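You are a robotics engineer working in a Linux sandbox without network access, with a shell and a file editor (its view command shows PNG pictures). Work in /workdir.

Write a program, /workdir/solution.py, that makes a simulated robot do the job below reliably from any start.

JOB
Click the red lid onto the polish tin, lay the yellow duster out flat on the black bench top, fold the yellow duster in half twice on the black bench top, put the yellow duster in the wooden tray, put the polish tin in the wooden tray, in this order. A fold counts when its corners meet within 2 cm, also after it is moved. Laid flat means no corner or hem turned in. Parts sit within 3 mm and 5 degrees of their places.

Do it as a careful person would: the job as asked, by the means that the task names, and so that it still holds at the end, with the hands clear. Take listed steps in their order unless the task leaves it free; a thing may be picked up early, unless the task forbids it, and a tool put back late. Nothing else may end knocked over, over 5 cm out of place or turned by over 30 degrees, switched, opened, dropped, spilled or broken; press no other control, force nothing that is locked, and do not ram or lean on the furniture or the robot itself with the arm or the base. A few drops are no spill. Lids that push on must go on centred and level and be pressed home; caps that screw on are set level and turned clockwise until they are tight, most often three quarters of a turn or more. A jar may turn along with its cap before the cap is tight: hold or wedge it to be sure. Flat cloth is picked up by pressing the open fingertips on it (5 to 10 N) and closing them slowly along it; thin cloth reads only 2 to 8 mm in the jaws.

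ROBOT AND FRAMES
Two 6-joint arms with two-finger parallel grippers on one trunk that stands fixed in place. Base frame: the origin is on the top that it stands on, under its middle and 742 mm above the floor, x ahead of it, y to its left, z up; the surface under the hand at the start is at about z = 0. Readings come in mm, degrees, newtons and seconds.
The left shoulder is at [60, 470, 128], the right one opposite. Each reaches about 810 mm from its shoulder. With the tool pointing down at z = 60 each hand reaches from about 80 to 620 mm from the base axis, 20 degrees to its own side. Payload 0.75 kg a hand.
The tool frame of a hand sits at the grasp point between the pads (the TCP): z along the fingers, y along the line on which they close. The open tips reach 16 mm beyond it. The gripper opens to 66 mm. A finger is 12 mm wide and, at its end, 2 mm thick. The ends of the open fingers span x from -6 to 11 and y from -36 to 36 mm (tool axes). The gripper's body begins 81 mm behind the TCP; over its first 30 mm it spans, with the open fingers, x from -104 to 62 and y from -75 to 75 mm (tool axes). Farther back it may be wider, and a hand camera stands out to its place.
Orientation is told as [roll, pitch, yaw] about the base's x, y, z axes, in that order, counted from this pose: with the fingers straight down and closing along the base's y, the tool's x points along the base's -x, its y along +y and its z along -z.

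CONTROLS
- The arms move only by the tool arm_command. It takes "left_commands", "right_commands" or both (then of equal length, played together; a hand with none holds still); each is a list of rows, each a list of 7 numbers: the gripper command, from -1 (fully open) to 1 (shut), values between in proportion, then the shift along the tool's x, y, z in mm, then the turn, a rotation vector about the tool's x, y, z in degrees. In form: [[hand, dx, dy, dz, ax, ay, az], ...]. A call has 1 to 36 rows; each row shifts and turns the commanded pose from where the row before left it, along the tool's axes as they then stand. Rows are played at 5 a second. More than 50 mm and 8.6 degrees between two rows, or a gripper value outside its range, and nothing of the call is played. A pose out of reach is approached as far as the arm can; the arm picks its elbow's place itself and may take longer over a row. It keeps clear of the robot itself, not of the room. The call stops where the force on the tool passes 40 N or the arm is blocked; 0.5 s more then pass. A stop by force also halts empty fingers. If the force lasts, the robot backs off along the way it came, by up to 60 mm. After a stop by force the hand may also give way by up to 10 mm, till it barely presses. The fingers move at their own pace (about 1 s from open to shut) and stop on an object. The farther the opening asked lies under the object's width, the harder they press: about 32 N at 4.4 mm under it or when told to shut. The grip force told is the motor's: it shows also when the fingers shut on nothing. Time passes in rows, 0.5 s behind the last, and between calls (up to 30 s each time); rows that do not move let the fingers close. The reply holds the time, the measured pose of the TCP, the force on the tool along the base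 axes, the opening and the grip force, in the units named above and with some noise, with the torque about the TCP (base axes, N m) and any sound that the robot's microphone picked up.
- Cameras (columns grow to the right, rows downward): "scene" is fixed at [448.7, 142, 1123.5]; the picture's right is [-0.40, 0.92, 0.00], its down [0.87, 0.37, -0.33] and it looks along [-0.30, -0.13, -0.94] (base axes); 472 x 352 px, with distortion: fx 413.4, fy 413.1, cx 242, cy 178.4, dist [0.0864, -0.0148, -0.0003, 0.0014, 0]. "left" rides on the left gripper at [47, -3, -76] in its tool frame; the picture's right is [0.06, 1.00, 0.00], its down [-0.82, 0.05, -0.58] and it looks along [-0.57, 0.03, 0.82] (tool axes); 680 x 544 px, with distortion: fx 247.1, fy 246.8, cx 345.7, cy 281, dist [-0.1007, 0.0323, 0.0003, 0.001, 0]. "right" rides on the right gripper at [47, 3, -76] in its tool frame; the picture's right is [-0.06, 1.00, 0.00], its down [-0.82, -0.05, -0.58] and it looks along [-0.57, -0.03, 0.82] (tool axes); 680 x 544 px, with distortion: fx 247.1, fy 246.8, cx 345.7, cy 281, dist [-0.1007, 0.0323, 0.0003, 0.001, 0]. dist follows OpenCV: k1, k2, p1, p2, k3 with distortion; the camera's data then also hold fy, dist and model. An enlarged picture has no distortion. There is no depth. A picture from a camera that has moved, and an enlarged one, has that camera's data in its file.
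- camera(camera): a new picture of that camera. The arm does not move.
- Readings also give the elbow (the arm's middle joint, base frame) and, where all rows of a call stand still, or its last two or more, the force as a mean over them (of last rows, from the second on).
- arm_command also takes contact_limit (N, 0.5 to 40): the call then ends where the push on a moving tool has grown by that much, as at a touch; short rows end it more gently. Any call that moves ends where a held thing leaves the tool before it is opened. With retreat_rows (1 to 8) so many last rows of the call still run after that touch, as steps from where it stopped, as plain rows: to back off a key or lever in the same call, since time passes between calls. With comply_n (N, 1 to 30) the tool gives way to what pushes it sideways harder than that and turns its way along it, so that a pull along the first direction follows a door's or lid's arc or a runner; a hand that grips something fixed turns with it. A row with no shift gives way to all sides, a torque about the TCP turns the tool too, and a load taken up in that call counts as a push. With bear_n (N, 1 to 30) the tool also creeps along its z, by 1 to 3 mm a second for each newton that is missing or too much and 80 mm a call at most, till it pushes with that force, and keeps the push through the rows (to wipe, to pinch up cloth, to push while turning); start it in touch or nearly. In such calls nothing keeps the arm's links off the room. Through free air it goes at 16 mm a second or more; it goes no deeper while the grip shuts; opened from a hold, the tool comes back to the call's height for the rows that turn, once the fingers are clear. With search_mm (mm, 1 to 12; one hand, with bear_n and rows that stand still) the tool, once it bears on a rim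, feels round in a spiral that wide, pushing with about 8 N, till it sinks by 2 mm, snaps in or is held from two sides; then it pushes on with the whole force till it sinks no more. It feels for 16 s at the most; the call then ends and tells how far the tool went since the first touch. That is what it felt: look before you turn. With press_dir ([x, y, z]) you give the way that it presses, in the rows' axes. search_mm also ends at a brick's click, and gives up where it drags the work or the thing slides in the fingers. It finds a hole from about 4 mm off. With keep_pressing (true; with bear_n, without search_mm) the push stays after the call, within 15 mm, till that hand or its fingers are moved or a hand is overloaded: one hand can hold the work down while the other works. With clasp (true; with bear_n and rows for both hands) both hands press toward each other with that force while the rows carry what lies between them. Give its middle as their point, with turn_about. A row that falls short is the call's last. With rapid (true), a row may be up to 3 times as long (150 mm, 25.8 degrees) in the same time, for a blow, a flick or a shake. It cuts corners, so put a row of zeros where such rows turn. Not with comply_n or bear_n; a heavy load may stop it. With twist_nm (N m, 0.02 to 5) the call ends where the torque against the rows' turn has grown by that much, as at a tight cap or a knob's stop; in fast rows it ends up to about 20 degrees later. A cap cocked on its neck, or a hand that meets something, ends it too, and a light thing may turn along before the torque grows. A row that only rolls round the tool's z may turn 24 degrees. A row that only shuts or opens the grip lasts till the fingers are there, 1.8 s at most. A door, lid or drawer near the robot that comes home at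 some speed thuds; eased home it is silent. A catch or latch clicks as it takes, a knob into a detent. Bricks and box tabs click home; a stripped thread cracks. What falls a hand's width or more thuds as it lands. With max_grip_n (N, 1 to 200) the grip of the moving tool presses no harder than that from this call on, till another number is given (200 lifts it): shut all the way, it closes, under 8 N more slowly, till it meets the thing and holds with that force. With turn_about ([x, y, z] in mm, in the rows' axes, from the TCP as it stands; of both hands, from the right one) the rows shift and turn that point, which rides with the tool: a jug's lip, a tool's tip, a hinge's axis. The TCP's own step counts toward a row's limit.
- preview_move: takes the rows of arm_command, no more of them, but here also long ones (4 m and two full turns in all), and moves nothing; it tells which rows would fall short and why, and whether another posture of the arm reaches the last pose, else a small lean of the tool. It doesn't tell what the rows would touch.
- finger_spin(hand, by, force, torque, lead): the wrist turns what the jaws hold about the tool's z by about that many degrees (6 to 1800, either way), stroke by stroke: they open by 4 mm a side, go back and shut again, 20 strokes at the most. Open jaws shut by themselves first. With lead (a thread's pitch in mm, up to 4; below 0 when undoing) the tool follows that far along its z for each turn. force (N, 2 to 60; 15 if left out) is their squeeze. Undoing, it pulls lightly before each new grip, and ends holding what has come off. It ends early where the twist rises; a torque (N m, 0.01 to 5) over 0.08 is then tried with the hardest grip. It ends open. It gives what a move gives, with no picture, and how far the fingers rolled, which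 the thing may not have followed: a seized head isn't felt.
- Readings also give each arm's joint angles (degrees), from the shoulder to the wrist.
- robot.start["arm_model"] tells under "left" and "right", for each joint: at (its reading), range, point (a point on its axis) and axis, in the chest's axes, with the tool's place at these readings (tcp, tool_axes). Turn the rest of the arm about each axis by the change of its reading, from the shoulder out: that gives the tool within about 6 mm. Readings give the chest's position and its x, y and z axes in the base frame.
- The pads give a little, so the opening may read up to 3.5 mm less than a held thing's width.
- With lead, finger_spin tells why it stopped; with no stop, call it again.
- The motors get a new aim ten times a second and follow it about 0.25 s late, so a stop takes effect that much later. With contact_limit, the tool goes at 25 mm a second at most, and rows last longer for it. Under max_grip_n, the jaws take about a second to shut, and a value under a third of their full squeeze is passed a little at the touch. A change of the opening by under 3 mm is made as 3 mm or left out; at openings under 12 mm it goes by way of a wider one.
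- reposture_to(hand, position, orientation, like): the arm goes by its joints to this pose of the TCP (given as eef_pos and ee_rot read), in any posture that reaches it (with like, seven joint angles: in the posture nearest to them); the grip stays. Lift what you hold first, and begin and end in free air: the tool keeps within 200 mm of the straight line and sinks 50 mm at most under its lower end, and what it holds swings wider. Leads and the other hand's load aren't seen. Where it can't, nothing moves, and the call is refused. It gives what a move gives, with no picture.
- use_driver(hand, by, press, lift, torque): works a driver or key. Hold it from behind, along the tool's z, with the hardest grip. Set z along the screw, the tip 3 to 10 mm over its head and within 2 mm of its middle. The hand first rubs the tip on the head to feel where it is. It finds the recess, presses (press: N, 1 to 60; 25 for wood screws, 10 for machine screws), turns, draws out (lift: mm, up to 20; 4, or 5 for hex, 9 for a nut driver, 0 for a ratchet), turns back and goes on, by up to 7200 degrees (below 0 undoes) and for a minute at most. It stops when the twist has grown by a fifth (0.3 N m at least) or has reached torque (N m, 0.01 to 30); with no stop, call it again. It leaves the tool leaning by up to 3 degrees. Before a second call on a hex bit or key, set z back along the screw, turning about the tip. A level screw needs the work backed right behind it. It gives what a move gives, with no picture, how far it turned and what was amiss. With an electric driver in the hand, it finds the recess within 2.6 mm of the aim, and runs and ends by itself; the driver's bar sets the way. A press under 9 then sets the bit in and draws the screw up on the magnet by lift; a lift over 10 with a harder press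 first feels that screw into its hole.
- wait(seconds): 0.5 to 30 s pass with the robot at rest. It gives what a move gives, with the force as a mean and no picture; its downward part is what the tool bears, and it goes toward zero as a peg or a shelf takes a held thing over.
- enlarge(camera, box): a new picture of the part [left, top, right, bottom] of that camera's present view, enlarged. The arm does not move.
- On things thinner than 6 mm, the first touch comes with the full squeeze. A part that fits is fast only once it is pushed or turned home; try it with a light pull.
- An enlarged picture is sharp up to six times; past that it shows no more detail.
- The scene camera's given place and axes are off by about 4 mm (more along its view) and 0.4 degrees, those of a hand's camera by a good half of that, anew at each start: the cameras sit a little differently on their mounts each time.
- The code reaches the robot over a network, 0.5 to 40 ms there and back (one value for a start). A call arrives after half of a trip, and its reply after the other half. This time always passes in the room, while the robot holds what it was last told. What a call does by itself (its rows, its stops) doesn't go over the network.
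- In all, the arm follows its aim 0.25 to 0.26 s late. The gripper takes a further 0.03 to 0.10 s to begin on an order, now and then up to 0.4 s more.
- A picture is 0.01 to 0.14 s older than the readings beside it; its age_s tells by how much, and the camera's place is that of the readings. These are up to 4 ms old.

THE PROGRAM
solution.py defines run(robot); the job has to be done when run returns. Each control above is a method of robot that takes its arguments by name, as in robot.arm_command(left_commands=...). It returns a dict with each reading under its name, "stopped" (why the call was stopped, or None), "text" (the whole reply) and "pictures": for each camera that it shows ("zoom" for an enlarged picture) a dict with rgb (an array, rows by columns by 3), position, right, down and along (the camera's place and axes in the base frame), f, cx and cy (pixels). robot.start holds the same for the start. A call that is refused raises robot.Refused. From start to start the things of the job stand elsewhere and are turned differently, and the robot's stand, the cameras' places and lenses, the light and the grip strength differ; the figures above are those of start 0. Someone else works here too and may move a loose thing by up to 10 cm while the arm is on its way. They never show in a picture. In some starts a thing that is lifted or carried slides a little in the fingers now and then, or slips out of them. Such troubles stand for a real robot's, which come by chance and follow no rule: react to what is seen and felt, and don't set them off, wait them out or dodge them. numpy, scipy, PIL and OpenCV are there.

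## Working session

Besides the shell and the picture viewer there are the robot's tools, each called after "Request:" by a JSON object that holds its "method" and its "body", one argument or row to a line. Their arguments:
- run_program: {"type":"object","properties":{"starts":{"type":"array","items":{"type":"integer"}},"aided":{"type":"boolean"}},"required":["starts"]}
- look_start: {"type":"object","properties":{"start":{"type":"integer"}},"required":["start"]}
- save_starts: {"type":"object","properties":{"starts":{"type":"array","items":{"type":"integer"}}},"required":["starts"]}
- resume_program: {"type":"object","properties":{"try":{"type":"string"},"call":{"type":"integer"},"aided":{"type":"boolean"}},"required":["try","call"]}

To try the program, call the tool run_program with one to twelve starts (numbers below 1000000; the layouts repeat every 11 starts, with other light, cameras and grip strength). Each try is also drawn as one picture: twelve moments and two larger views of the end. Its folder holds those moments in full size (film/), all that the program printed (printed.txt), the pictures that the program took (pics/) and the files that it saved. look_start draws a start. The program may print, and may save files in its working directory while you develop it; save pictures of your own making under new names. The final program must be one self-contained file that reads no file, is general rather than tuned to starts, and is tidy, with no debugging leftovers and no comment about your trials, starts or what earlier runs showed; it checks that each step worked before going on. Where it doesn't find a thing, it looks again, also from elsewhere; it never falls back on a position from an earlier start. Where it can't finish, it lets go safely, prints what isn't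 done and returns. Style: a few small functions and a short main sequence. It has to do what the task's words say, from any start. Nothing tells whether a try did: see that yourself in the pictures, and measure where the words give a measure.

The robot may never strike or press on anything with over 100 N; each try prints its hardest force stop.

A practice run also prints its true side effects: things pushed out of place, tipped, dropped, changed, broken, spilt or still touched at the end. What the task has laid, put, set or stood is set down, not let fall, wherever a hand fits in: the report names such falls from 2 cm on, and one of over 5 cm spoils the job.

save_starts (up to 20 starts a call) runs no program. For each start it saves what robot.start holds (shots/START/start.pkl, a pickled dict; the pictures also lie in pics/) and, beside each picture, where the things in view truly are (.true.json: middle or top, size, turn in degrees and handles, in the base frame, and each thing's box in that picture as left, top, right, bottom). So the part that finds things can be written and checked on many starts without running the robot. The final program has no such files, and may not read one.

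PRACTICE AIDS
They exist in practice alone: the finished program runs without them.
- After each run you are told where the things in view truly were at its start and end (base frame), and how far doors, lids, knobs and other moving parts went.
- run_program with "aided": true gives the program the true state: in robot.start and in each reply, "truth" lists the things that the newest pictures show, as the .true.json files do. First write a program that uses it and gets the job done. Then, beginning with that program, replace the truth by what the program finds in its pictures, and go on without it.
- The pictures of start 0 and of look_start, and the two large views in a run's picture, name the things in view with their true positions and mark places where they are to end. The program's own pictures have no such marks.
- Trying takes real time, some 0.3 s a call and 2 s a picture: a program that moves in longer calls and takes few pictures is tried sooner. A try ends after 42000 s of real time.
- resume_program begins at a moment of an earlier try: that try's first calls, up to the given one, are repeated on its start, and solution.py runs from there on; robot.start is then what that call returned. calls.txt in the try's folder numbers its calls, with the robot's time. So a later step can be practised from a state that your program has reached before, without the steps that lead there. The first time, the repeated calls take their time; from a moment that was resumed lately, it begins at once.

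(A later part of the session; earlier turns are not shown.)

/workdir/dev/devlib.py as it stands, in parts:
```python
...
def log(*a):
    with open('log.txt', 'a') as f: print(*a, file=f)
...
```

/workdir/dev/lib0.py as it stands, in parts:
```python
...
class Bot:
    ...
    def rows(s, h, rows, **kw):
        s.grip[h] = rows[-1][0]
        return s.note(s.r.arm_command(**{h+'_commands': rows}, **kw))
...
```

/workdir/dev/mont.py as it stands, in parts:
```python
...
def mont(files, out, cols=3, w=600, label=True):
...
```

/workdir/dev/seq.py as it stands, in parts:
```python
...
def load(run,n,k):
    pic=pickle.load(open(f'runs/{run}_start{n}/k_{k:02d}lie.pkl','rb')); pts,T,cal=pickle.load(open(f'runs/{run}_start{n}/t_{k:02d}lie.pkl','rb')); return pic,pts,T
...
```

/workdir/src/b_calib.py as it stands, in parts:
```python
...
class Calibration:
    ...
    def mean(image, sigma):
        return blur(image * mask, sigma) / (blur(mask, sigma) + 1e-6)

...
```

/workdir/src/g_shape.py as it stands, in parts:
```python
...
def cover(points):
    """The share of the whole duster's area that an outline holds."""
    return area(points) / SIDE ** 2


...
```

```bash
cd /workdir && cat dev/seq.py dev/mont.py dev/fake.py; ls runs/038_start0 | head -30; python3 - <<'E'
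import pickle
p,t,c=pickle.load(open('/workdir/runs/038_start0/t_10lie.pkl','rb'));print(t)
E
```

```text
import sys,glob,pickle,re
sys.path.insert(0,'dev'); from mont import mont
exec(''.join(open(f).read() for f in sorted(glob.glob('src/[a-h]_*.py'))))
def load(run,n,k):
    pic=pickle.load(open(f'runs/{run}_start{n}/k_{k:02d}lie.pkl','rb')); pts,T,cal=pickle.load(open(f'runs/{run}_start{n}/t_{k:02d}lie.pkl','rb')); return pic,pts,T
def pinches(run,n,k):
    s=open(f'runs/{run}_start{n}/log.txt').read(); m=re.search(rf'LIE {k} .*?\n(.*?)(duster LIE|$)',s,re.S)
    return [(float(a),float(b),float(c),float(w)) for a,b,c,w in re.findall(r'at \[ *([-\d.]+) +([-\d.]+) *\] closing ([-\d]+) lean \d+ w=([\d.]+)',m.group(1))] if m else []
def top(pic,T=None,half=225,mid=(235,-170),step=2.2,label='',grips=(),s=1):
    C=None if T is None else np.array(T['own_corners'])
    M=Map((mid[0],mid[1]*s),half,step); im=M.draw(pic,pic['rgb'],z=3)[0][...,::-1].copy()
    if C is not None:
        for c in C:
            p=on_level(pic,project(pic,c),3)[0]; cv2.circle(im,tuple(np.int32(M.cell(p))),int(8/step)+1,(0,255,0) if c[2]<6 else (255,0,0),1)
    for x,y,c,w in grips: cv2.line(im,*[tuple(np.int32(M.cell(vec(x,y,0)+d*heading(c)))) for d in (-20,20)],(0,0,255) if w>0.6 else (255,0,255),2)
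    im=im.transpose(1,0,2)[::-1,::-1].copy()   # x up, y left
    cv2.putText(im,label,(3,14),0,0.45,(255,255,255),1); return im
if __name__=='__main__':
    run=sys.argv[1]; ims=[]; lo,hi=int(sys.argv[2]),int(sys.argv[3]); cols=min(hi-lo+1,10); w=min(2000//cols,450)
    for n in sys.argv[4:]:
        for k in range(lo,hi+1):
            try: pic,pts,T=load(run,n,k); ims.append(top(pic,T,step=450/w,label=f'{n}:{k} {cover(pts):.2f}',grips=pinches(run,n,k),s=-1 if int(n)%11==7 else 1))
            except FileNotFoundError: ims.append(np.zeros((w,w,3),np.uint8))
    mont(ims,'v/a.png',cols,w)
import sys, cv2, numpy as np
def mont(files, out, cols=3, w=600, label=True):
    ims=[]
    for f in files:
        im=cv2.imread(f) if isinstance(f,str) else f
        s=w/im.shape[1]; im=cv2.resize(im,None,fx=s,fy=s,interpolation=cv2.INTER_CUBIC if s>1 else cv2.INTER_AREA)[:, :w]
        if im.shape[1]<w: im=cv2.copyMakeBorder(im,0,0,0,w-im.shape[1],0)
        if label and isinstance(f,str): cv2.putText(im,f.split('/')[-1][:-4],(4,16),0,0.5,(0,255,0),1)
        ims.append(im)
    rows=[]
    for a in range(0,len(ims),cols):
        r=ims[a:a+cols]; h=max(i.shape[0] for i in r)
        r=[cv2.copyMakeBorder(i,0,h-i.shape[0],0,0,0) for i in r]
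        r+= [np.zeros((h,w,3),np.uint8)]*(cols-len(r))
        rows.append(np.hstack(r))
    cv2.imwrite(out,np.vstack(rows))
if __name__=='__main__':
    mont(sys.argv[4:],sys.argv[1],int(sys.argv[2]),int(sys.argv[3]))
"""dry run: an ideal arm without physics, to catch coding errors and poses out of reach"""
import pickle, sys, os, runpy, numpy as np, json, glob
os.makedirs('/tmp/dry_start%s'%sys.argv[1],exist_ok=True); os.chdir('/tmp/dry_start%s'%sys.argv[1]); open('log.txt','w')
S=runpy.run_path('/workdir/solution.py'); G=S['run'].__globals__; globals().update({k:v for k,v in G.items() if not k.startswith('__')})
class Fake:
    class Refused(Exception): pass
    def __init__(s,n):
        s.start=pickle.load(open(f'/workdir/shots/{n}/start.pkl','rb')); s.T=json.load(open(f'/workdir/shots/{n}/pics/000_scene.true.json'))['things']
        s.r=dict(s.start); s.r.update(text='heard: snap',stopped=None); s.P={h:(vec(*s.r[h+'_eef_pos']),Rotation.from_euler('xyz',s.r[h+'_ee_rot'],degrees=True).as_matrix()@FINGERS_DOWN) for h in HANDS}; s.q={h:inverse(h,*s.P[h]) for h in HANDS}; s.n=0; s.thick=55
    def arm_command(s,rapid=False,**k):
        s.n+=1; json.dumps(k)
        for h in HANDS:
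            rows=k.get(h+'_commands')
            if not rows: continue
            assert len(rows)<=36; p,R=s.P[h]; assert not (rapid and 'bear_n' in k)
            for r in rows:
                assert norm(vec(*r[1:4]))<=(150 if rapid else 50) and norm(vec(*r[4:]))<=(25.8 if rapid else 8.6),r
                p=p+R@r[1:4]; R=R@turn(r[4:]); q=inverse(h,p,R,s.q[h][3])
                if np.any(q<vec(-174,-104,16,-174,-104,-174)) or np.any(q>vec(172,70,170,172,125,172)) or np.abs(q-s.q[h]).max()>35: print('call',s.n,'t',round(s.r['time_s'],1),h,'LIMIT',p,q,s.q[h])
                if not has_room(p,R): print('t',round(s.r['time_s'],1),h,'TRUNK',p)
                s.q[h]=q
            s.P[h]=p,R; n=len(rows); m=-1 if h=='left' else 1
            s.r.update({h+'_eef_pos':p.tolist(),h+'_ee_rot':Rotation.from_matrix(R@FINGERS_DOWN).as_euler('xyz',degrees=True).tolist(),h+'_joint angles':[m*q[0],q[1],0,q[2],m*q[3],q[4],m*q[5]],h+'_gripper_width':max(s.thick,33*(1-rows[-1][0]))})
        s.r['time_s']+=n*0.2+0.5; return dict(s.r)
    def camera(s,camera): return dict(s.r)
    def wait(s,seconds): s.r['time_s']+=seconds; return dict(s.r)
    def enlarge(s,camera,box): return {'pictures':{'zoom':s.start['pictures'][camera]}}
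f=Fake(int(sys.argv[1])); where={t['name']:vec(*t.get('centre',t.get('top',[0,0,0]))) for t in f.T}; s=1 if int(sys.argv[1])%11==7 else -1
G['calibrate']=lambda rig:None; Rig.PLAY=np.zeros(6)
G['undisturbed']=lambda *a:True
G['find_round']=lambda pic,thing,*a,**k:(at(where.get('polish tin lid' if thing.name=='red lid' else 'polish tin',vec(300,300*s,0)),thing.top),thing.radius)
G['lid_in_hand']=lambda rig,hand,pic,held:held
old_down=G['set_down']
def set_down(rig,hand,spot,h): old_down(rig,hand,spot,h); where['polish tin']=spot
G['set_down']=set_down
old_pack=G['pack_tin']
def rect(c,w,h,a=0):
    Q=[c+turn(a*Z)@vec(i*w/2,j*h/2,0) for i,j in((1,1),(-1,1),(-1,-1),(1,-1))]
    return evened(np.concatenate([np.linspace(Q[k-1],Q[k],120,endpoint=False) for k in range(4)]))
heap=rect(at(where['yellow duster'],0),110,200); tray=G['locate_tray'](type('R',(Rig,),{'near':'left' if s>0 else 'right'})(f))
seq=[heap,heap,rect(vec(240,170*s,0),90,280,10),rect(vec(240,170*s,0),230,290,20),rect(vec(235,170*s,0),310,310,3),rect(vec(233,92*s,0),312,155,2),rect(vec(246,92*s,0),157,157,-2)]
slot=tray.middle+50*tray.length; berth=slot-246*tray.across; berth[0]=max(berth[0],145)
seq+=[rect(berth,157,157,bearing(tray.length)),rect(slot,157,157,bearing(tray.length))]
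def survey(rig,z=3):
    park(rig,rest=2); f.thick=3 if len(seq)>1 else 55; log('survey',now(rig),len(seq)); return seq.pop(0)
G['survey']=survey
S['run'](f); print('time',round(f.r['time_s']),'calls',f.n,'left',len(seq))
calls.txt
film
film.png
k_01lie.pkl
k_01lie.png
k_02lie.pkl
k_02lie.png
k_03lie.pkl
k_03lie.png
k_04lie.pkl
k_04lie.png
k_05hang.pkl
k_05hang.png
k_05lie.pkl
k_05lie.png
k_06lie.pkl
k_06lie.png
k_07hang.pkl
k_07hang.png
k_07lie.pkl
k_07lie.png
k_08hang.pkl
k_08hang.png
k_08lie.pkl
k_08lie.png
k_09hang.pkl
k_09hang.png
k_09lie.pkl
k_09lie.png
k_10hang.pkl
{'name': 'yellow duster', 'centre': [234.0, -177.0, 2.0], 'corners': [[73.0, -28.0, 1.0], [90.0, -338.0, 1.0], [387.0, -323.0, 9.0], [385.0, -17.0, 2.0]], 'top_z': 13.0, 'own_corners': [[385.0, -17.0, 2.0], [73.0, -28.0, 1.0], [90.0, -338.0, 1.0], [387.0, -323.0, 9.0]], 'lies_open': 0.98}
```

```bash
cd /workdir && python3 - <<'E'
import sys; sys.path.insert(0,'dev'); from seq import *
L=[(1,11),(1,14),(1,26),(1,27),(4,16),(4,18),(4,20),(4,28),(6,15),(6,16),(6,23),(6,26),(8,10),(8,11),(8,16),(8,24)]
ims=[]
for n,k in L:
    pic,pts,T=load('038',n,k); ims.append(top(pic,T,half=200,mid=(235,-180),step=0.8,label=f'{n}:{k} {cover(pts):.2f} open {T["lies_open"]}'))
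mont(ims,'v/a.png',4,500)
E
```

```text
(no output)
```

View /workdir/v/a.png

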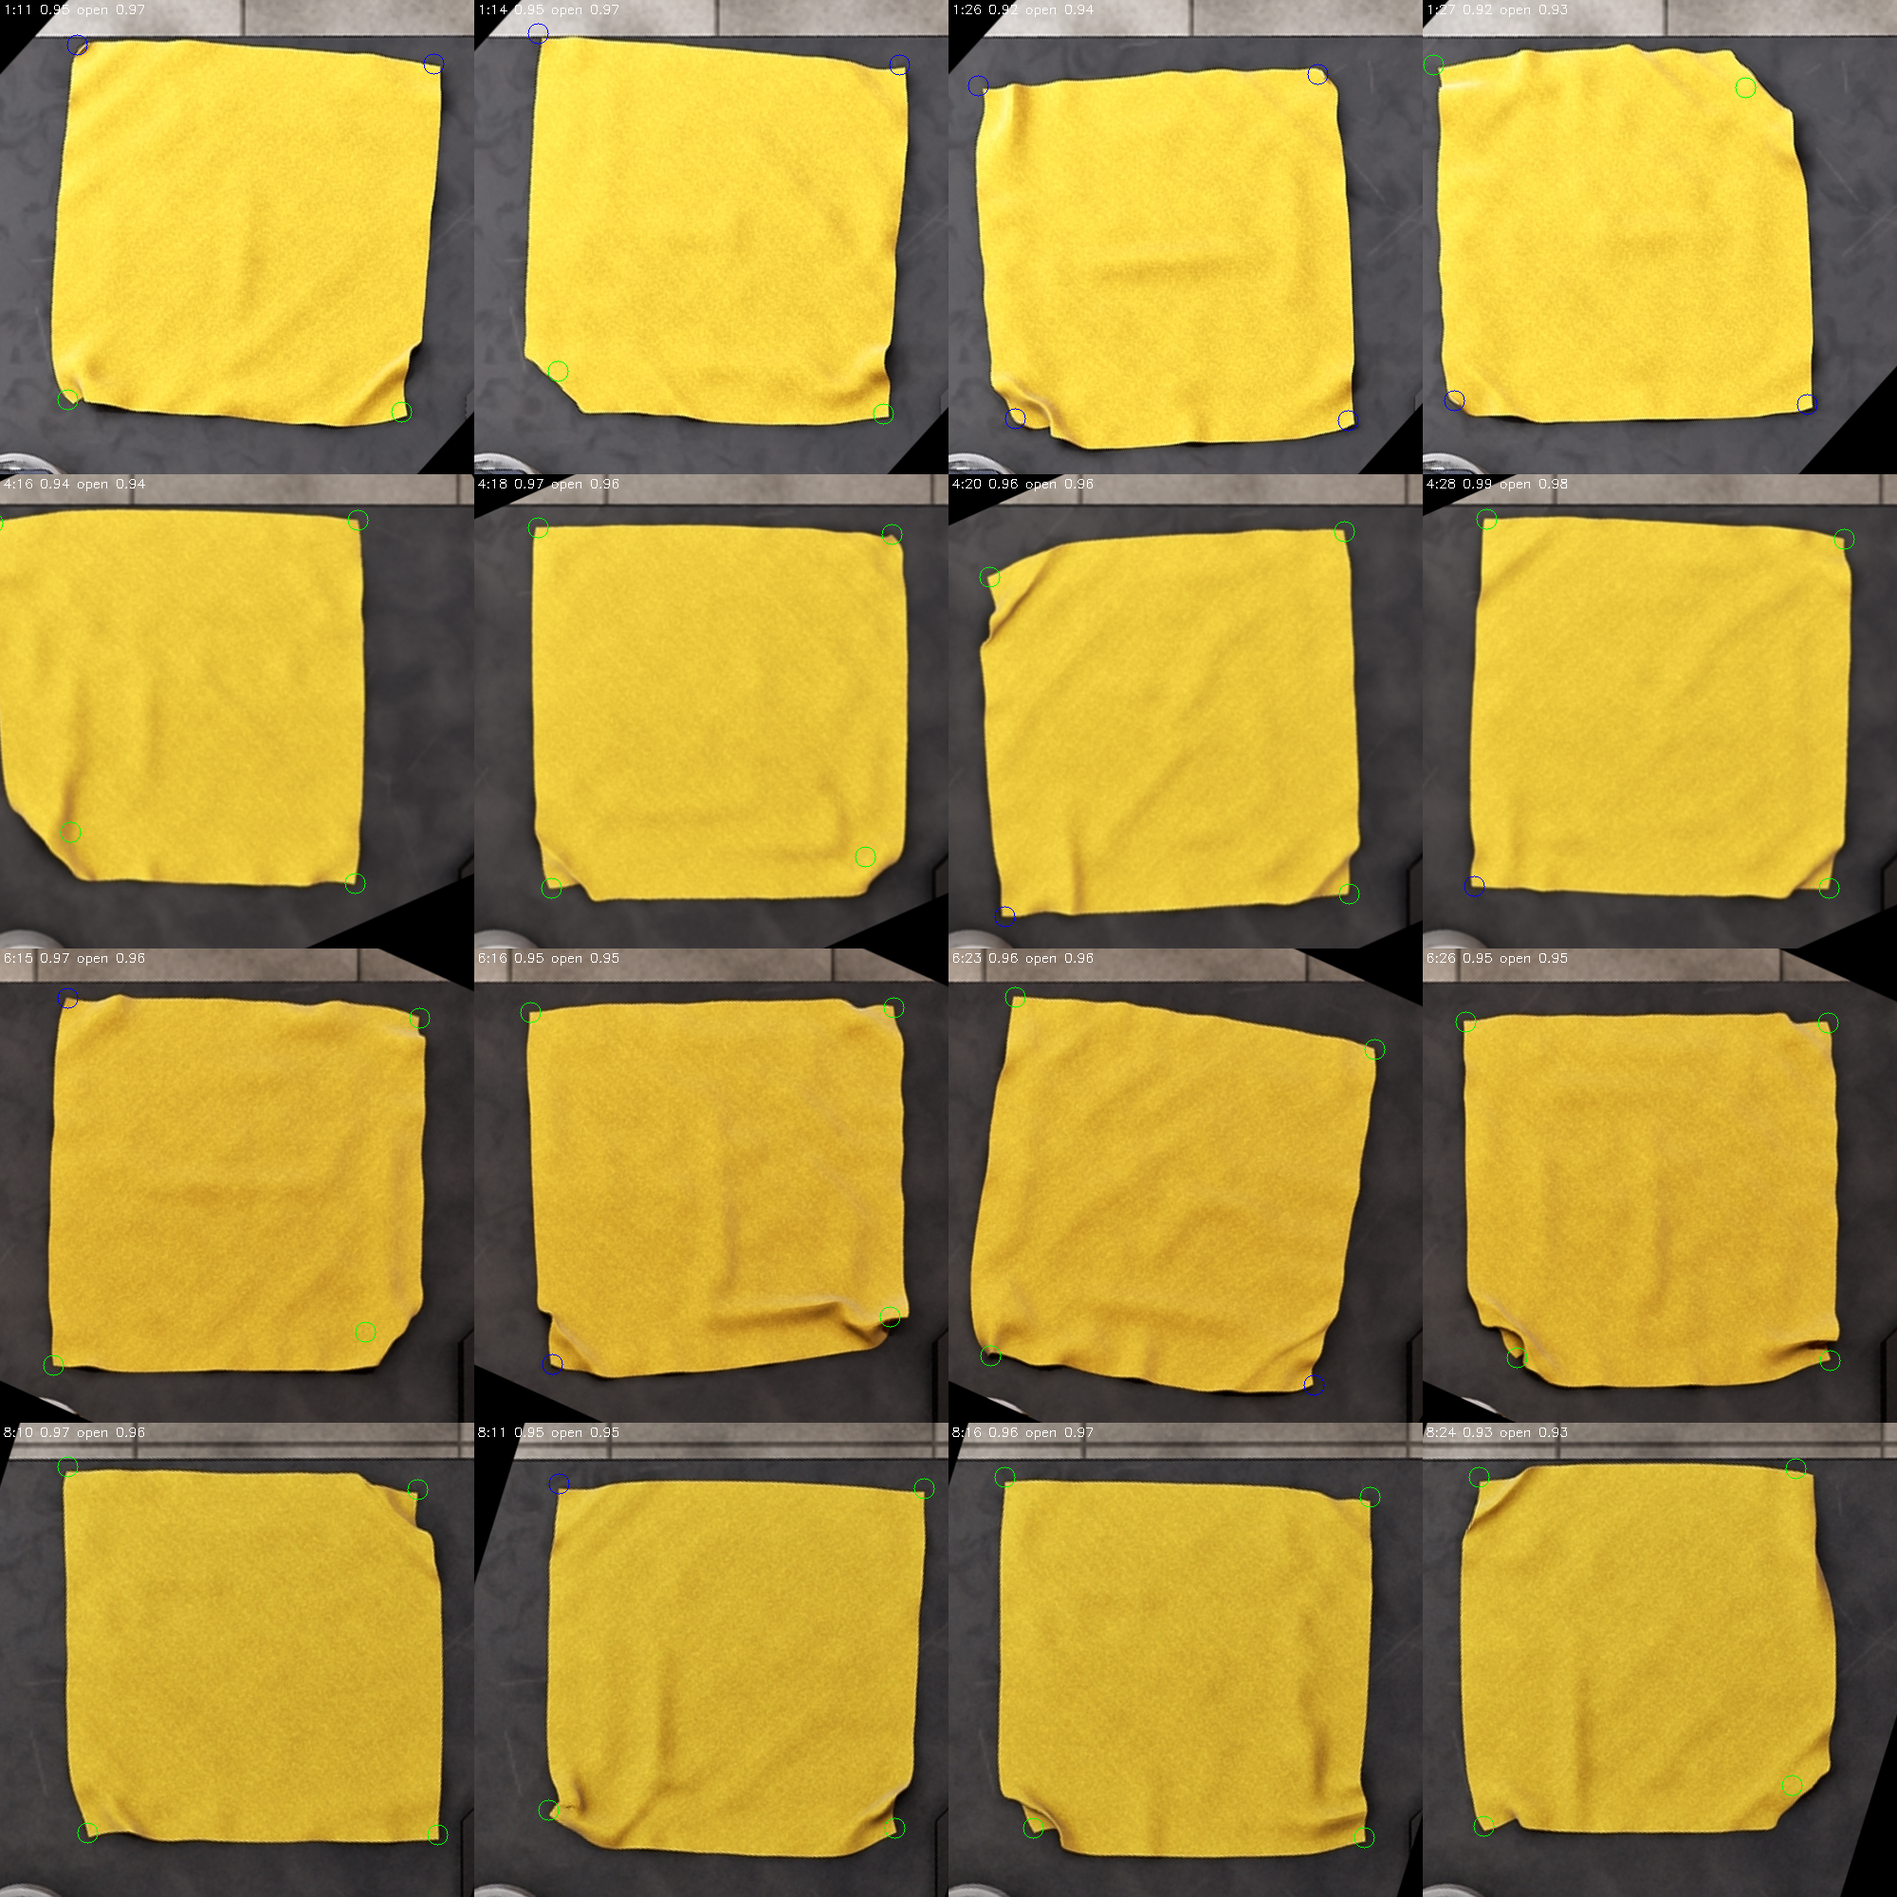

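```bash
cd /workdir && cat > dev/o18.py <<'E'
import sys,re; sys.path.insert(0,'dev'); from seq import *
run=sys.argv[1]; rows=[]; ims=[]
for d in sorted(glob.glob(f'runs/{run}_start*')):
    n=int(d.split('start')[1]); s=open(d+'/log.txt').read()
    for m in re.finditer(r'LIE (\d+) t=\d+ cover=([\d.]+).*\n> sheet (..) twist ([-\d]+).*\n   pinch t=\d+ \((\d+), (\d+), \d+\) \w+ (.*)\n',s):
        for h,x,y,c,l,w in re.findall(r'(\w+) at \[ *([-\d.]+) +([-\d.]+) *\] closing ([-\d]+) lean (\d+) w=([-\d.]+)',m.group(7)):
            far=(h=='left')!=(n%11==7)
            rows.append((n,int(m.group(1)),float(m.group(2)),int(m.group(5)),int(m.group(6)),far,float(x),float(y),int(c),int(l),float(w)))
R=np.array(rows,float); miss=R[:,10]<=0.6
print(len(R),miss.mean())
for far in (0,1):
    for lo,hi in ((0,1),(1,15),(15,30),(30,50)):
        k=(R[:,5]==far)&(R[:,9]>=lo)&(R[:,9]<hi); print('far' if far else 'near',lo,hi,k.sum(),miss[k].sum())
for lo,hi in ((0,120),(120,200),(200,330),(330,500)):
    k=(R[:,6]>=lo)&(R[:,6]<hi); print('x',lo,hi,k.sum(),miss[k].sum())
for o in (44,47,50,53): k=R[:,3]==o; print('open',o,k.sum(),miss[k].sum())
for r in R[miss]:
    n,k=int(r[0]),int(r[1]); pic,pts,T=load(run,n,k)
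    ims.append(top(pic,T,half=60,mid=(r[6],r[7]),step=0.5,label=f'{n}:{k} {"far" if r[5] else "near"} l{r[9]:.0f} c{r[8]:.0f} x{r[6]:.0f}',grips=[(r[6],r[7],r[8],0)]))
mont(ims[:56],'v/a.png',8,240)
E
python3 dev/o18.py 038
```

```text
494 0.0708502024291498
near 0 1 25 0
near 1 15 99 5
near 15 30 84 7
near 30 50 39 9
far 0 1 37 2
far 1 15 109 7
far 15 30 51 1
far 30 50 50 4
x 0 120 119 16
x 120 200 94 6
x 200 330 87 3
x 330 500 194 10
open 44 370 22
open 47 100 9
open 50 20 3
open 53 4 1
```

View /workdir/v/a.png

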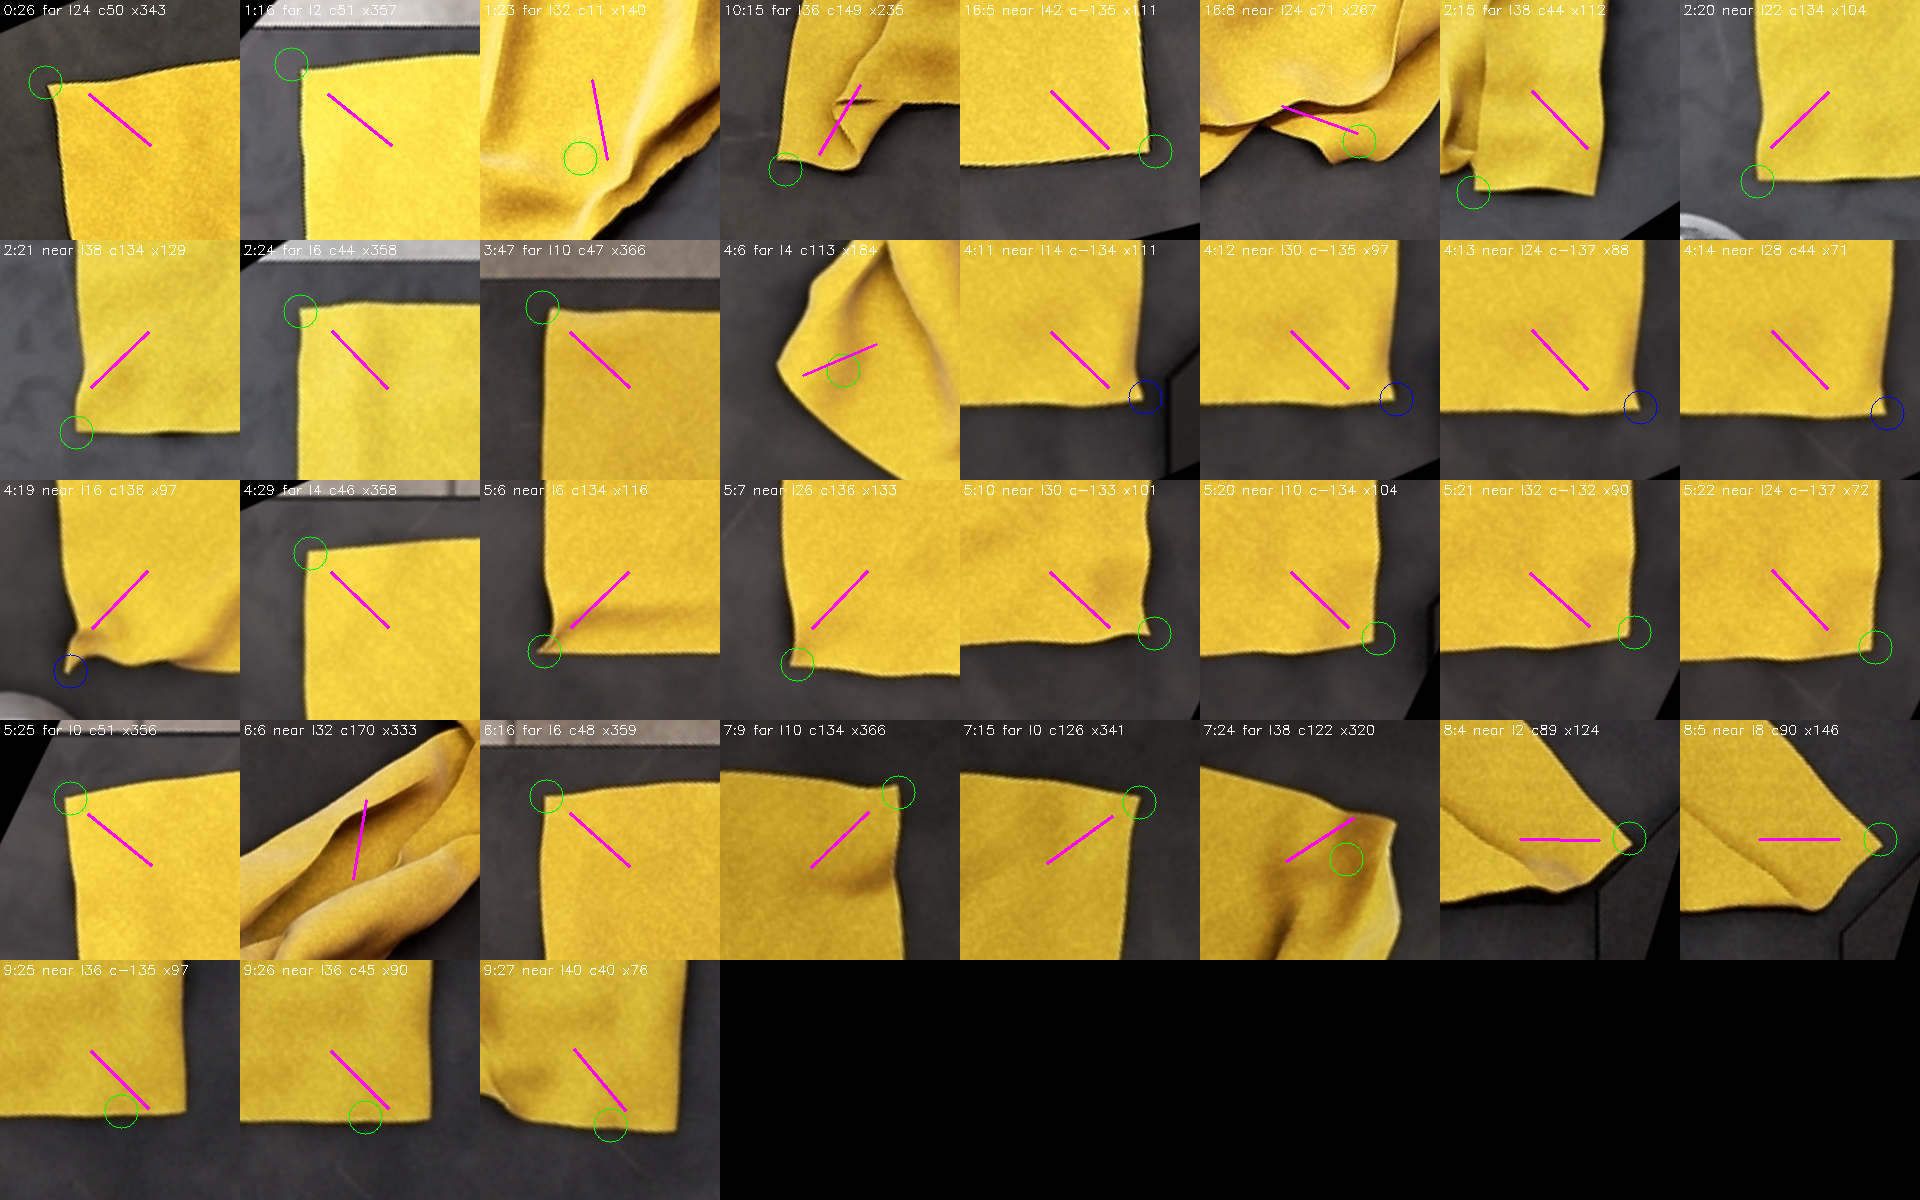

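```bash
cd /workdir && for r in 028 029 030 031 032 033 034; do echo "== $r"; head -3 runs/${r}_start6/calls.txt | cut -c1-200; cut -c1-210 runs/${r}_start6/log.txt | grep -v "^   [a-z]* t=.* tip=" | head -22; done; head -c 1500 runs/038_start0/calls.txt; ls runs/034_start6
```

```text
== 028
1 1.1 s arm_command
2 1.1 s camera
3 2.9 s arm_command
variant 0
fold2 [227.3 -89.    0. ] 108.72097730119182 -86.98619420505153
   pressed right [1.8 1.5 6.7] -> [1.8 2.1 6.4] roll -0.43 T 0.28 [0.0, -1.6, 15.5]
   pressed left [-0.3 -1.   8.8] -> [ 0.3 -1.9  7.3] roll 0.38 T -0.42 [1.0, -1.5, 14.0]
   pressed right [1.8 1.5 6.7] -> [1.8 1.9 6.4] roll 0.0 T -0.32 [-3.5, -1.0, 13.3]
   pressed left [-0.3 -1.   8.8] -> [ 0.3 -1.6  7.2] roll 0.12 T -0.06 [0.0, -3.1, 11.4]
   pressed right [1.8 1.5 6.7] -> [2.2 2.3 6.4] roll -0.17 T -0.11 [-0.6, -0.8, 16.1]
   pressed left [-0.3 -1.   8.8] -> [ 0.5 -1.6  7.1] roll -0.14 T 0.32 [-1.6, 1.0, 13.5]
   pressed right [1.8 1.5 6.7] -> [2.2 2.2 6.3] roll -0.17 T -0.15 [-1.4, -1.5, 15.7]
   pressed left [-0.3 -1.   8.8] -> [ 0.9 -1.5  7.1] roll 0.03 T -0.13 [-0.4, -2.6, 15.3]
   pinched right [6.2 2.1 6.6] turn [ 1.1 -1.8  0.4] w 12.2 13.6 [0.1, -0.6, 15.1] None 341.9
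   pinched left [ 3.1 -0.7  7.3] turn [-0.6 -3.3 -0.1] w 11.2 11.8 [-0.3, -1.6, 14.4] None 341.9
   duster shut [[91, -168, 5], [104, -175, 4], [368, -151, 18], [363, -152, 11]] open 0.43 top 27.0
   lifted [11.2, 2.9] [array([-7.8, -3.9,  8.5]), array([-3.7,  6.4,  0.2])]
span 101.90399551494436
hang t=347.4 real=201 left p=[110.4  -3.2 180.7] z=[0.01, -0.49, -0.87] F=[2.7, -8.0, 1.4] w=2.9 q=[-82.    4.7  98.3  -6.   47.7  10.6] 
hang t=347.4 real=201 right p=[ 111.3 -125.   184.5] z=[0.01, 0.5, -0.87] F=[2.5, 4.3, 2.6] w=11.2 q=[ 77.3 -19.4 123.3  10.1  47.  -13.3] 
   duster hang [[118, -92, 1], [95, -140, 25], [150, -143, 43], [155, -32, 8]] open 0.13 top 182.0
== 029
1 1.1 s arm_command
2 1.1 s camera
3 2.9 s arm_command
variant 0
fold2 [227.3 -90.    0. ] 110.72097730119182 -86.98619420505153
   pressed right [1.3 2.4 6.4] -> [3.2 4.5 6. ] roll -0.63 T 0.7 [-2.2, -4.2, 27.9]
   pressed left [1.3 0.1 9.1] -> [ 1.6 -0.6  7.1] roll 0.53 T -0.64 [-0.3, -0.5, 20.9]
   pressed right [1.3 2.4 6.4] -> [3.3 4.3 6.1] roll -0.46 T 0.17 [-4.7, -1.8, 23.9]
   pressed left [1.3 0.1 9.1] -> [ 1.7 -0.6  7. ] roll 0.26 T -0.39 [0.7, -2.5, 22.1]
   widths [11.7, 7.0]
   widths [11.7, 7.0]
   widths [11.7, 7.0]
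   pinched right [7.6 4.6 5.8] turn [ 1.2 -3.9  0.1] w 11.7 18.9 [-2.0, -1.9, 33.0] None 342.7
   pinched left [-1.8 -3.3  6.7] turn [-0.6 -5.9  0.6] w 7.0 11.9 [-2.3, -2.8, 25.8] None 342.7
   duster shut [[94, -176, 5], [110, -185, 3], [368, -149, 15], [364, -149, 10]] open 0.41 top 25.0
   lifted [4.3, 3.0] [array([-10.4,  -7.3,   6.3]), array([-0.2,  7. , -0. ])]
span 98.52467651465943
hang t=347.8 real=174 left p=[111.6  -2.4 175.2] z=[-0.0, -0.47, -0.89] F=[0.8, -5.0, 0.1] w=2.9 q=[-81.6   5.7  97.7  -6.7  49.1  10.9] 
hang t=347.8 real=174 right p=[ 115.  -124.9  181.8] z=[0.01, 0.49, -0.87] F=[2.4, 5.2, 1.6] w=4.3 q=[ 76.3 -18.8 123.1  11.1  47.2 -14.5] 
   duster hang [[101, -133, 7], [103, -146, 27], [150, -151, 52], [142, -142, 42]] open 0.09 top 182.0
laid t=351.2 real=202 left p=[306.4  -7.7  28.2] z=[-0.5, -0.5, -0.7] F=[-7.5, 7.0, 0.9] w=3.0 q=[-46.9  42.5  75.3 -50.5  69.2  54.5] 
laid t=351.2 real=202 right p=[ 305.5 -122.5   26.8] z=[-0.5, 0.5, -0.71] F=[-6.8, -3.6, 1.8] w=4.6 q=[ 34.2  28.4 101.7  51.7  68.9 -69.1] 
   duster laid [[138, -130, 4], [155, -136, 3], [212, -159, 1], [203, -146, 2]] open 0.27 top 34.0
   duster LIE 1  t=358.1 area=27.0 [[138, -130, 3], [155, -136, 2], [211, -159, 1], [202, -146, 2]] open 0.28 top 29.0
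== 030
1 1.1 s arm_command
2 1.1 s camera
3 2.9 s arm_command
variant 1
fold2 [227.3 -90.    0. ] 110.72097730119182 -86.98619420505153
   pressed right [0.5 2.1 6.7] -> [2.1 4.3 6.2] roll -0.79 T 0.5 [-3.0, -3.7, 27.0]
   pressed left [-0.6  0.1  8.7] -> [-0.2 -1.   7.1] roll 0.85 T -0.56 [-0.2, -0.3, 20.6]
   pressed right [0.5 2.1 6.7] -> [2.1 4.  6.2] roll -0.46 T -0.06 [-5.0, 1.3, 24.0]
   pressed left [-0.6  0.1  8.7] -> [-0.1 -0.9  6.9] roll 0.27 T -0.27 [-0.5, 1.9, 22.1]
   widths [9.3, 4.8]
   widths [9.3, 4.8]
   widths [9.3, 4.8]
   pinched right [5.9 3.4 6.2] turn [ 1.  -3.4  0.1] w 9.3 19.0 [-3.6, -4.8, 33.5] None 340.8
   pinched left [-2.4 -3.2  7. ] turn [-0.4 -5.5  0.7] w 4.8 12.0 [-0.5, -2.4, 25.8] None 340.8
   duster shut [[95, -184, 3], [100, -188, 4], [372, -157, 15], [368, -156, 9]] open 0.44 top 19.0
   lifted [3.4, 3.8] [array([-8.8, -5.8,  6.6]), array([-2.1,  6.9, -0.3])]
span 99.88753686383927
hang t=345.9 real=164 left p=[111.4  -2.9 175.9] z=[-0.0, -0.47, -0.88] F=[2.1, -7.1, 1.2] w=3.8 q=[-81.6   5.6  97.7  -6.7  49.   10.7] 
hang t=345.9 real=164 right p=[ 114.6 -126.1  181.5] z=[0.01, 0.49, -0.87] F=[2.1, 4.4, 1.8] w=3.4 q=[ 76.4 -19.  123.3  10.7  47.4 -14.2] 
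   duster hang [[89, -139, 15], [90, -157, 35], [140, -162, 51], [124, -133, 15]] open 0.09 top 184.0
laid t=349.3 real=195 left p=[307.7  -8.1  28.6] z=[-0.51, -0.5, -0.7] F=[-7.3, 6.5, 0.4] w=3.8 q=[-46.7  42.7  75.1 -50.9  69.3  54.8] 
laid t=349.3 real=195 right p=[ 305.3 -122.6   27. ] z=[-0.5, 0.5, -0.71] F=[-5.7, -4.0, 1.5] w=3.3 q=[ 34.1  28.4 101.8  51.7  68.9 -69.1] 
   duster laid [[146, -138, 6], [161, -151, 3], [186, -167, 1], [148, -134, 1]] open 0.26 top 28.0
   duster LIE 1  t=356.2 area=26.5 [[144, -137, 8], [160, -151, 4], [184, -167, 1], [147, -134, 1]] open 0.28 top 30.0
== 031
1 1.1 s arm_command
2 1.1 s camera
3 2.9 s arm_command
variant 0
fold2 [227.4 -91.5   0. ] 113.72097730119182 -86.98619420505153
   pressed right [2.  2.  6.7] -> [3.8 3.8 6.2] roll -0.86 T 0.79 [-2.3, -4.5, 27.2]
   pressed left [-0.7 -1.   8.9] -> [ 0.3 -1.9  7. ] roll 0.36 T -0.5 [-1.2, -0.6, 20.9]
   pressed right [2.  2.  6.7] -> [3.9 3.6 6.1] roll -0.37 T 0.06 [-6.7, -2.0, 24.6]
   pressed left [-0.7 -1.   8.9] -> [ 0.4 -1.9  7. ] roll 0.35 T -0.39 [-0.3, -2.6, 21.2]
   widths [(12.0, 19.3, 27.2, np.float64(6.8)), (3.1, 19.7, 24.0, np.float64(7.7))]
   widths [(11.7, 18.8, 17.7, np.float64(6.7)), (3.1, 20.2, 18.3, np.float64(8.0))]
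   widths [(11.5, 18.4, 9.3, np.float64(6.7)), (3.0, 20.0, 12.2, np.float64(7.9))]
   pinched right [6.2 2.5 6.6] turn [ 0.5 -1.   0.8] w 11.4 17.9 [0.2, 3.7, 6.5] None 342.9
   pinched left [ 0.4 -1.3  7.3] turn [-0.3 -2.6  0.2] w 3.0 19.8 [-0.7, -1.4, 7.2] None 342.9
   duster shut [[92, -175, 5], [99, -181, 5], [367, -152, 15], [362, -151, 11]] open 0.42 top 23.0
   lifted [10.9, 2.9] [array([-7.6, -1.1, 10.3]), array([-1.7,  4.3,  2.2])]
span 106.57578765067224
hang t=348.0 real=183 left p=[112.2  -1.8 182. ] z=[0.01, -0.49, -0.87] F=[1.9, -8.8, 0.5] w=2.9 q=[-81.8   4.6  98.2  -5.9  48.1  10.2] 
hang t=348.0 real=183 right p=[ 113.4 -128.6  184.7] z=[0.01, 0.5, -0.87] F=[2.1, 5.6, 1.4] w=10.9 q=[ 76.6 -20.  123.7  10.6  47.4 -13.9] 
   duster hang [[129, -82, 1], [95, -139, 26], [148, -140, 43], [170, -56, 10]] open 0.13 top 183.0
== 032
1 1.1 s arm_command
2 1.1 s camera
3 2.9 s arm_command
scoop 45 4 moved [ 0.9 36.5  1.4] [-2.5, -4.2, 4.3] None 333.5
   duster in [[71, -173, 3], [77, -178, 3], [380, -161, 12], [374, -158, 8]] open 0.47 top 24.0
   duster up w=1.9 [[74, -173, 4], [94, -188, 3], [372, -160, 13], [365, -159, 11]] open 0.46 top 63.0
scoop 45 4 moved [-0.9 38.1  1.4] [-3.8, -4.4, 2.7] None 350.2
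   duster in [[73, -172, 5], [95, -189, 1], [371, -161, 10], [368, -158, 7]] open 0.47 top 33.0
   duster up w=1.9 [[72, -172, 6], [95, -189, 1], [369, -157, 33], [368, -158, 9]] open 0.47 top 48.0
scoop 30 4 moved [ 4.  35.   0.9] [-1.3, -5.4, 1.5] None 361.5
   duster in [[70, -172, 4], [97, -187, 1], [370, -162, 11], [369, -159, 7]] open 0.47 top 34.0
   duster up w=2.2 [[67, -170, 9], [135, -181, 4], [372, -162, 11], [371, -159, 7]] open 0.47 top 71.0
scoop 52 4 moved [ 8.5 21.3 -0.3] [-8.8, -35.8, 11.3] None 372.2
   duster in [[69, -165, 7], [124, -177, 1], [378, -159, 12], [377, -157, 9]] open 0.48 top 22.0
   duster up w=0.0 [[69, -162, 8], [124, -175, 1], [381, -157, 12], [380, -155, 8]] open 0.48 top 21.0
   duster LIE 5  t=382.2 area=48.3 [[69, -162, 8], [124, -175, 1], [381, -157, 12], [380, -155, 8]] open 0.48 top 21.0
== 033
1 1.1 s arm_command
2 1.1 s camera
3 2.9 s arm_command
variant 0
fold2 [220.9 -92.    0. ] 113.57336165821414 -86.98619420505153
   pressed right [0.6 2.2 6.7] -> [2.4 4.5 6.3] roll -0.62 T 0.68 [-1.0, -2.8, 26.5]
   pressed left [ 0.2 -0.4  9.1] -> [ 0.8 -1.   7. ] roll 0.45 T -0.68 [-0.1, -0.6, 20.5]
   pressed right [0.6 2.2 6.7] -> [2.4 4.4 6.3] roll -0.46 T 0.23 [-4.5, -1.6, 24.1]
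   pressed left [ 0.2 -0.4  9.1] -> [ 0.9 -0.9  6.9] roll 0.11 T -0.28 [0.6, -1.8, 21.6]
   widths [(6.3, 9.2, 28.3, np.float64(6.5)), (10.9, 18.7, 25.8, np.float64(7.7))]
   widths [(4.3, 20.0, 13.9, np.float64(6.8)), (10.7, 17.4, 16.6, np.float64(7.7))]
   pinched right [5.  2.9 6.6] turn [ 0.5 -1.   0.8] w 4.3 20.1 [0.1, 1.6, 7.5] None 345.8
   pinched left [ 0.6 -1.2  7.2] turn [-0.3 -3.5 -0.1] w 10.7 17.9 [-0.5, 0.4, 11.2] None 345.8
   duster shut [[110, -185, 4], [115, -190, 5], [358, -160, 17], [352, -162, 10]] open 0.41 top 28.0
   lifted [4.3, 10.0] [array([-6.8, -1.6, 10.3]), array([-2.6,  6.5,  0.1])]
span 105.70158921215975
hang t=350.9 real=211 left p=[111.6  -3.2 180.6] z=[0.0, -0.48, -0.88] F=[2.8, -7.7, 0.9] w=10.0 q=[-81.8   5.1  97.7  -6.1  48.6  10.2] 
hang t=350.9 real=211 right p=[ 112.1 -130.6  182.2] z=[0.01, 0.5, -0.87] F=[2.2, 4.0, -0.6] w=4.2 q=[ 76.6 -20.2 124.3  10.8  47.2 -14.4] 
   duster hang [[91, -149, 40], [91, -151, 46], [135, -166, 47], [123, -158, 42]] open 0.08 top 190.0
laid t=354.3 real=254 left p=[307.7  -3.6  30.8] z=[-0.5, -0.51, -0.7] F=[-7.4, 6.2, 0.7] w=9.6 q=[-46.4  41.8  76.4 -51.   69.2  55.2] 
laid t=354.3 real=254 right p=[ 306.7 -130.    27.7] z=[-0.5, 0.5, -0.71] F=[-6.6, -3.0, 0.9] w=4.2 q=[ 33.2  28.  102.5  51.5  69.4 -69.9] 
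   duster laid [[171, -150, 8], [175, -149, 10], [184, -171, 1], [177, -162, 2]] open 0.25 top 33.0
   duster LIE 1  t=361.1 area=25.9 [[169, -146, 9], [173, -145, 10], [182, -168, 1], [174, -159, 2]] open 0.28 top 17.0
== 034
1 1.1 s arm_command
2 1.1 s camera
3 2.9 s arm_command
   duster LIE 1 t=325 cover=0.485 sides=[302.7 146.8 315.7 150.5] frame=[322.2 157.3] [[66, -170, 4], [71, -176, 4], [385, -154, 18], [381, -157, 9]] open 0.49 top 24.0 pairs 10 all 320
   pinch t=344 (46, 21, 28) True left at [223.6 -34.8] closing 3 lean 30 w=3.8 right at [ 229.8 -148.4] closing -177 lean 30 w=3.6
True
   duster LIE 2 t=356 cover=0.256 sides=[156.1 151.2 155.  158. ] frame=[162.4 162.6] [[154, -167, 14], [156, -168, 15], [171, -169, 1], [168, -156, 1]] open 0.26 top 23.0 pairs 13 all 22
   pinch t=375 (46, 16, 0) True left at [311.4 -93. ] closing 90 lean 24 w=3.3
   duster up [[159, -169, 10], [172, -174, 9], [171, -173, 1], [161, -169, 1]] open 0.24 top 32.0 pairs 9 all 16
   duster high [[195, -161, 5], [208, -164, 5], [207, -164, 1], [197, -160, 1]] open 0.22 top 67.0 pairs 5 all 13
   duster LIE 3 t=387 cover=0.252 sides=[154.3 153.3 151.9 150.9] frame=[160.1 161.6] [[210, -155, 12], [223, -159, 10], [219, -160, 1], [211, -155, 1]] open 0.26 top 23.0 pairs 11 all 16
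   pinch t=401 (64, 6, 0) True left at [347.7 -18.8] closing -45 lean 0 w=4.2
   duster up [[216, -146, 10], [232, -147, 9], [225, -150, 1], [217, -145, 1]] open 0.22 top 39.0 pairs 11 all 17
   duster high [[242, -109, 8], [257, -109, 8], [251, -113, 1], [243, -109, 1]] open 0.2 top 76.0 pairs 10 all 16
   duster LIE 4 t=412 cover=0.235 sides=[145.9 153.9 152.3 148.4] frame=[160.1 159.5] [[248, -104, 14], [263, -102, 11], [257, -108, 1], [249, -104, 1]] open 0.25 top 30.0 pairs 13 all 17
1 1.8 s arm_command
2 1.8 s camera
3 3.4 s camera
4 3.5 s camera
5 3.6 s camera
6 6.2 s arm_command
7 6.2 s camera
8 6.3 s camera
9 7.8 s arm_command
10 9.1 s arm_command
11 9.1 s camera
12 9.8 s arm_command
13 11.9 s arm_command
14 11.9 s camera
15 13.2 s arm_command
16 15.0 s arm_command
17 15.0 s camera
18 16.1 s arm_command
19 17.3 s arm_command
20 18.8 s arm_command
21 20.1 s arm_command
22 22.2 s arm_command
23 22.2 s camera
24 23.6 s arm_command
25 24.4 s arm_command
26 25.1 s arm_command
27 25.8 s arm_command
28 26.5 s arm_command
29 27.7 s arm_command
30 28.8 s arm_command
31 29.9 s arm_command
32 31.4 s arm_command
33 31.4 s camera
34 33.0 s arm_command
35 33.8 s arm_command
36 35.3 s arm_command
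37 36.8 s arm_command
38 38.3 s arm_command
39 39.4 s arm_command
40 40.1 s arm_command
41 41.7 s arm_command
42 41.7 s camera
43 43.2 s arm_command
44 44.6 s arm_command
45 44.6 s camera
46 45.8 s arm_command
47 46.5 s arm_command
48 47.8 s arm_command
49 49.2 s arm_command
50 49.9 s arm_command
51 52.7 s arm_command
52 53.8 s arm_command
53 54.7 s arm_command
54 55.8 s arm_command
55 56.9 s arm_command
56 56.9 s camera
57 57.0 s camera
58 57.0 s enlarge
59 57.0 s camera
60 57.1 s camera
61 57.1 s enlarge
62 57.1 s camera
63 59.1 s arm_command
64 60.4 s arm_command
65 60.5 s camera
66 62.2 s arm_command
67 64.1 s arm_command
68 66.8 s arm_command
69 71.4 s arm_command
70 76.9 s arm_command
71 78.2 s arm_command
72 79.5 s arm_command
73 80.2 s arm_command
74 83.3 s arm_commcalls.txt
film
film.png
k_01lie.pkl
k_01lie.png
k_02lie.pkl
k_02lie.png
k_03lie.pkl
k_03lie.png
k_04lie.pkl
k_04lie.png
k_2high.pkl
k_2high.png
k_2scene.pkl
k_2scene.png
k_2up.pkl
k_2up.png
k_3high.pkl
k_3high.png
k_3scene.pkl
k_3scene.png
k_3up.pkl
k_3up.png
log.txt
pics
printed.txt
solution.py
t_01lie.pkl
t_02lie.pkl
t_03lie.pkl
t_04lie.pkl
```

```bash
cd /workdir && sed -n 50,58p runs/038_start0/log.txt | cut -c1-250; sed -n 48,56p runs/038_start3/log.txt | cut -c1-250; python3 dev/mont.py v/a.png 4 480 runs/038_start0/k_12lie.png runs/038_start0/k_13lie.png runs/038_start0/k_14lie.png runs/038_start3/k_12lie.png runs/038_start3/k_13lie.png runs/034_start6/k_02lie.png runs/034_start6/k_03lie.png runs/034_start6/k_04lie.png runs/034_start6/k_2up.png runs/034_start6/k_2high.png runs/034_start6/k_3up.png runs/034_start6/k_3high.png
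```

```text
   duster LIE 13 t=362 cover=0.250 sides=[155.8 150.2 148.6 150.5] frame=[161.5 159.7] [[230, -99, 2], [223, -95, 1], [225, -104, 1], [238, -100, 3]] open 0.26 top 24.0 pairs 9 all 16 xy 16
   tray [214. 222.   0.] 6 [218.0, 224.0, 14.0]
> tow t=362 . Tray(middle=array([214., 222.,   0.]), length=array([1. , 0.1, 0. ]), across=array([-0.1,  1. , -0. ])) [263.7 227.2   0. ] Pinch(opening=46, force=17, slant=0)
   pinch t=378 (46, 17, 0) True left at [282.6  47.6] closing 6 lean 0 w=2.0
< tow True
   duster LIE 14 t=391 cover=0.288 sides=[282.  209.7 155.9 165.5] frame=[282.8 187. ] [[211, 158, 8], [207, 162, 7], [186, 195, 7], [217, 161, 10]] open 0.26 top 52.0 pairs 39 all 46 xy 46
< slide_into_tray False
   duster LIE 15 t=391 cover=0.291 sides=[281.5 214.8 153.7 165.3] frame=[282.3 187.9] [[211, 158, 8], [207, 162, 7], [186, 195, 7], [217, 161, 10]] open 0.26 top 52.0 pairs 39 all 46 xy 46
   duster LIE 16 t=391 cover=0.282 sides=[277.7 207.7 154.1 162.7] frame=[277.9 184.8] [[211, 158, 8], [207, 162, 7], [186, 195, 7], [217, 161, 10]] open 0.26 top 52.0 pairs 39 all 46 xy 46
   duster LIE 12 t=385 cover=0.249 sides=[158.2 147.  153.2 156.6] frame=[160.  160.1] [[89, -103, 2], [98, -107, 3], [81, -103, 2], [87, -100, 1]] open 0.26 top 22.0 pairs 10 all 17 xy 17
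   tray [ 82. 214.   0.] 4 [78.0, 219.0, 14.0]
> tow t=385 . Tray(middle=array([ 82., 214.,   0.]), length=array([1. , 0.1, 0. ]), across=array([-0.1,  1. , -0. ])) [131.9 217.5   0. ] Pinch(opening=46, force=17, slant=0)
   pinch t=405 (46, 17, 0) True left at [151.3  39.3] closing 2 lean 0 w=2.2
< tow True
   duster LIE 13 t=418 cover=0.251 sides=[149.3 144.5 151.7 157.2] frame=[164.9 170.2] [[89, 143, 9], [100, 140, 9], [69, 168, 9], [85, 146, 7]] open 0.26 top 40.0 pairs 27 all 42 xy 42
< slide_into_tray False
   duster LIE 14 t=418 cover=0.254 sides=[152.1 144.2 153.  156.3] frame=[166.2 171.4] [[89, 143, 9], [100, 140, 9], [69, 168, 9], [85, 146, 7]] open 0.26 top 40.0 pairs 27 all 42 xy 42
   duster LIE 15 t=418 cover=0.247 sides=[148.7 143.1 147.8 155.2] frame=[163.1 169. ] [[89, 143, 9], [100, 140, 9], [69, 168, 9], [85, 146, 7]] open 0.26 top 40.0 pairs 27 all 42 xy 42
```

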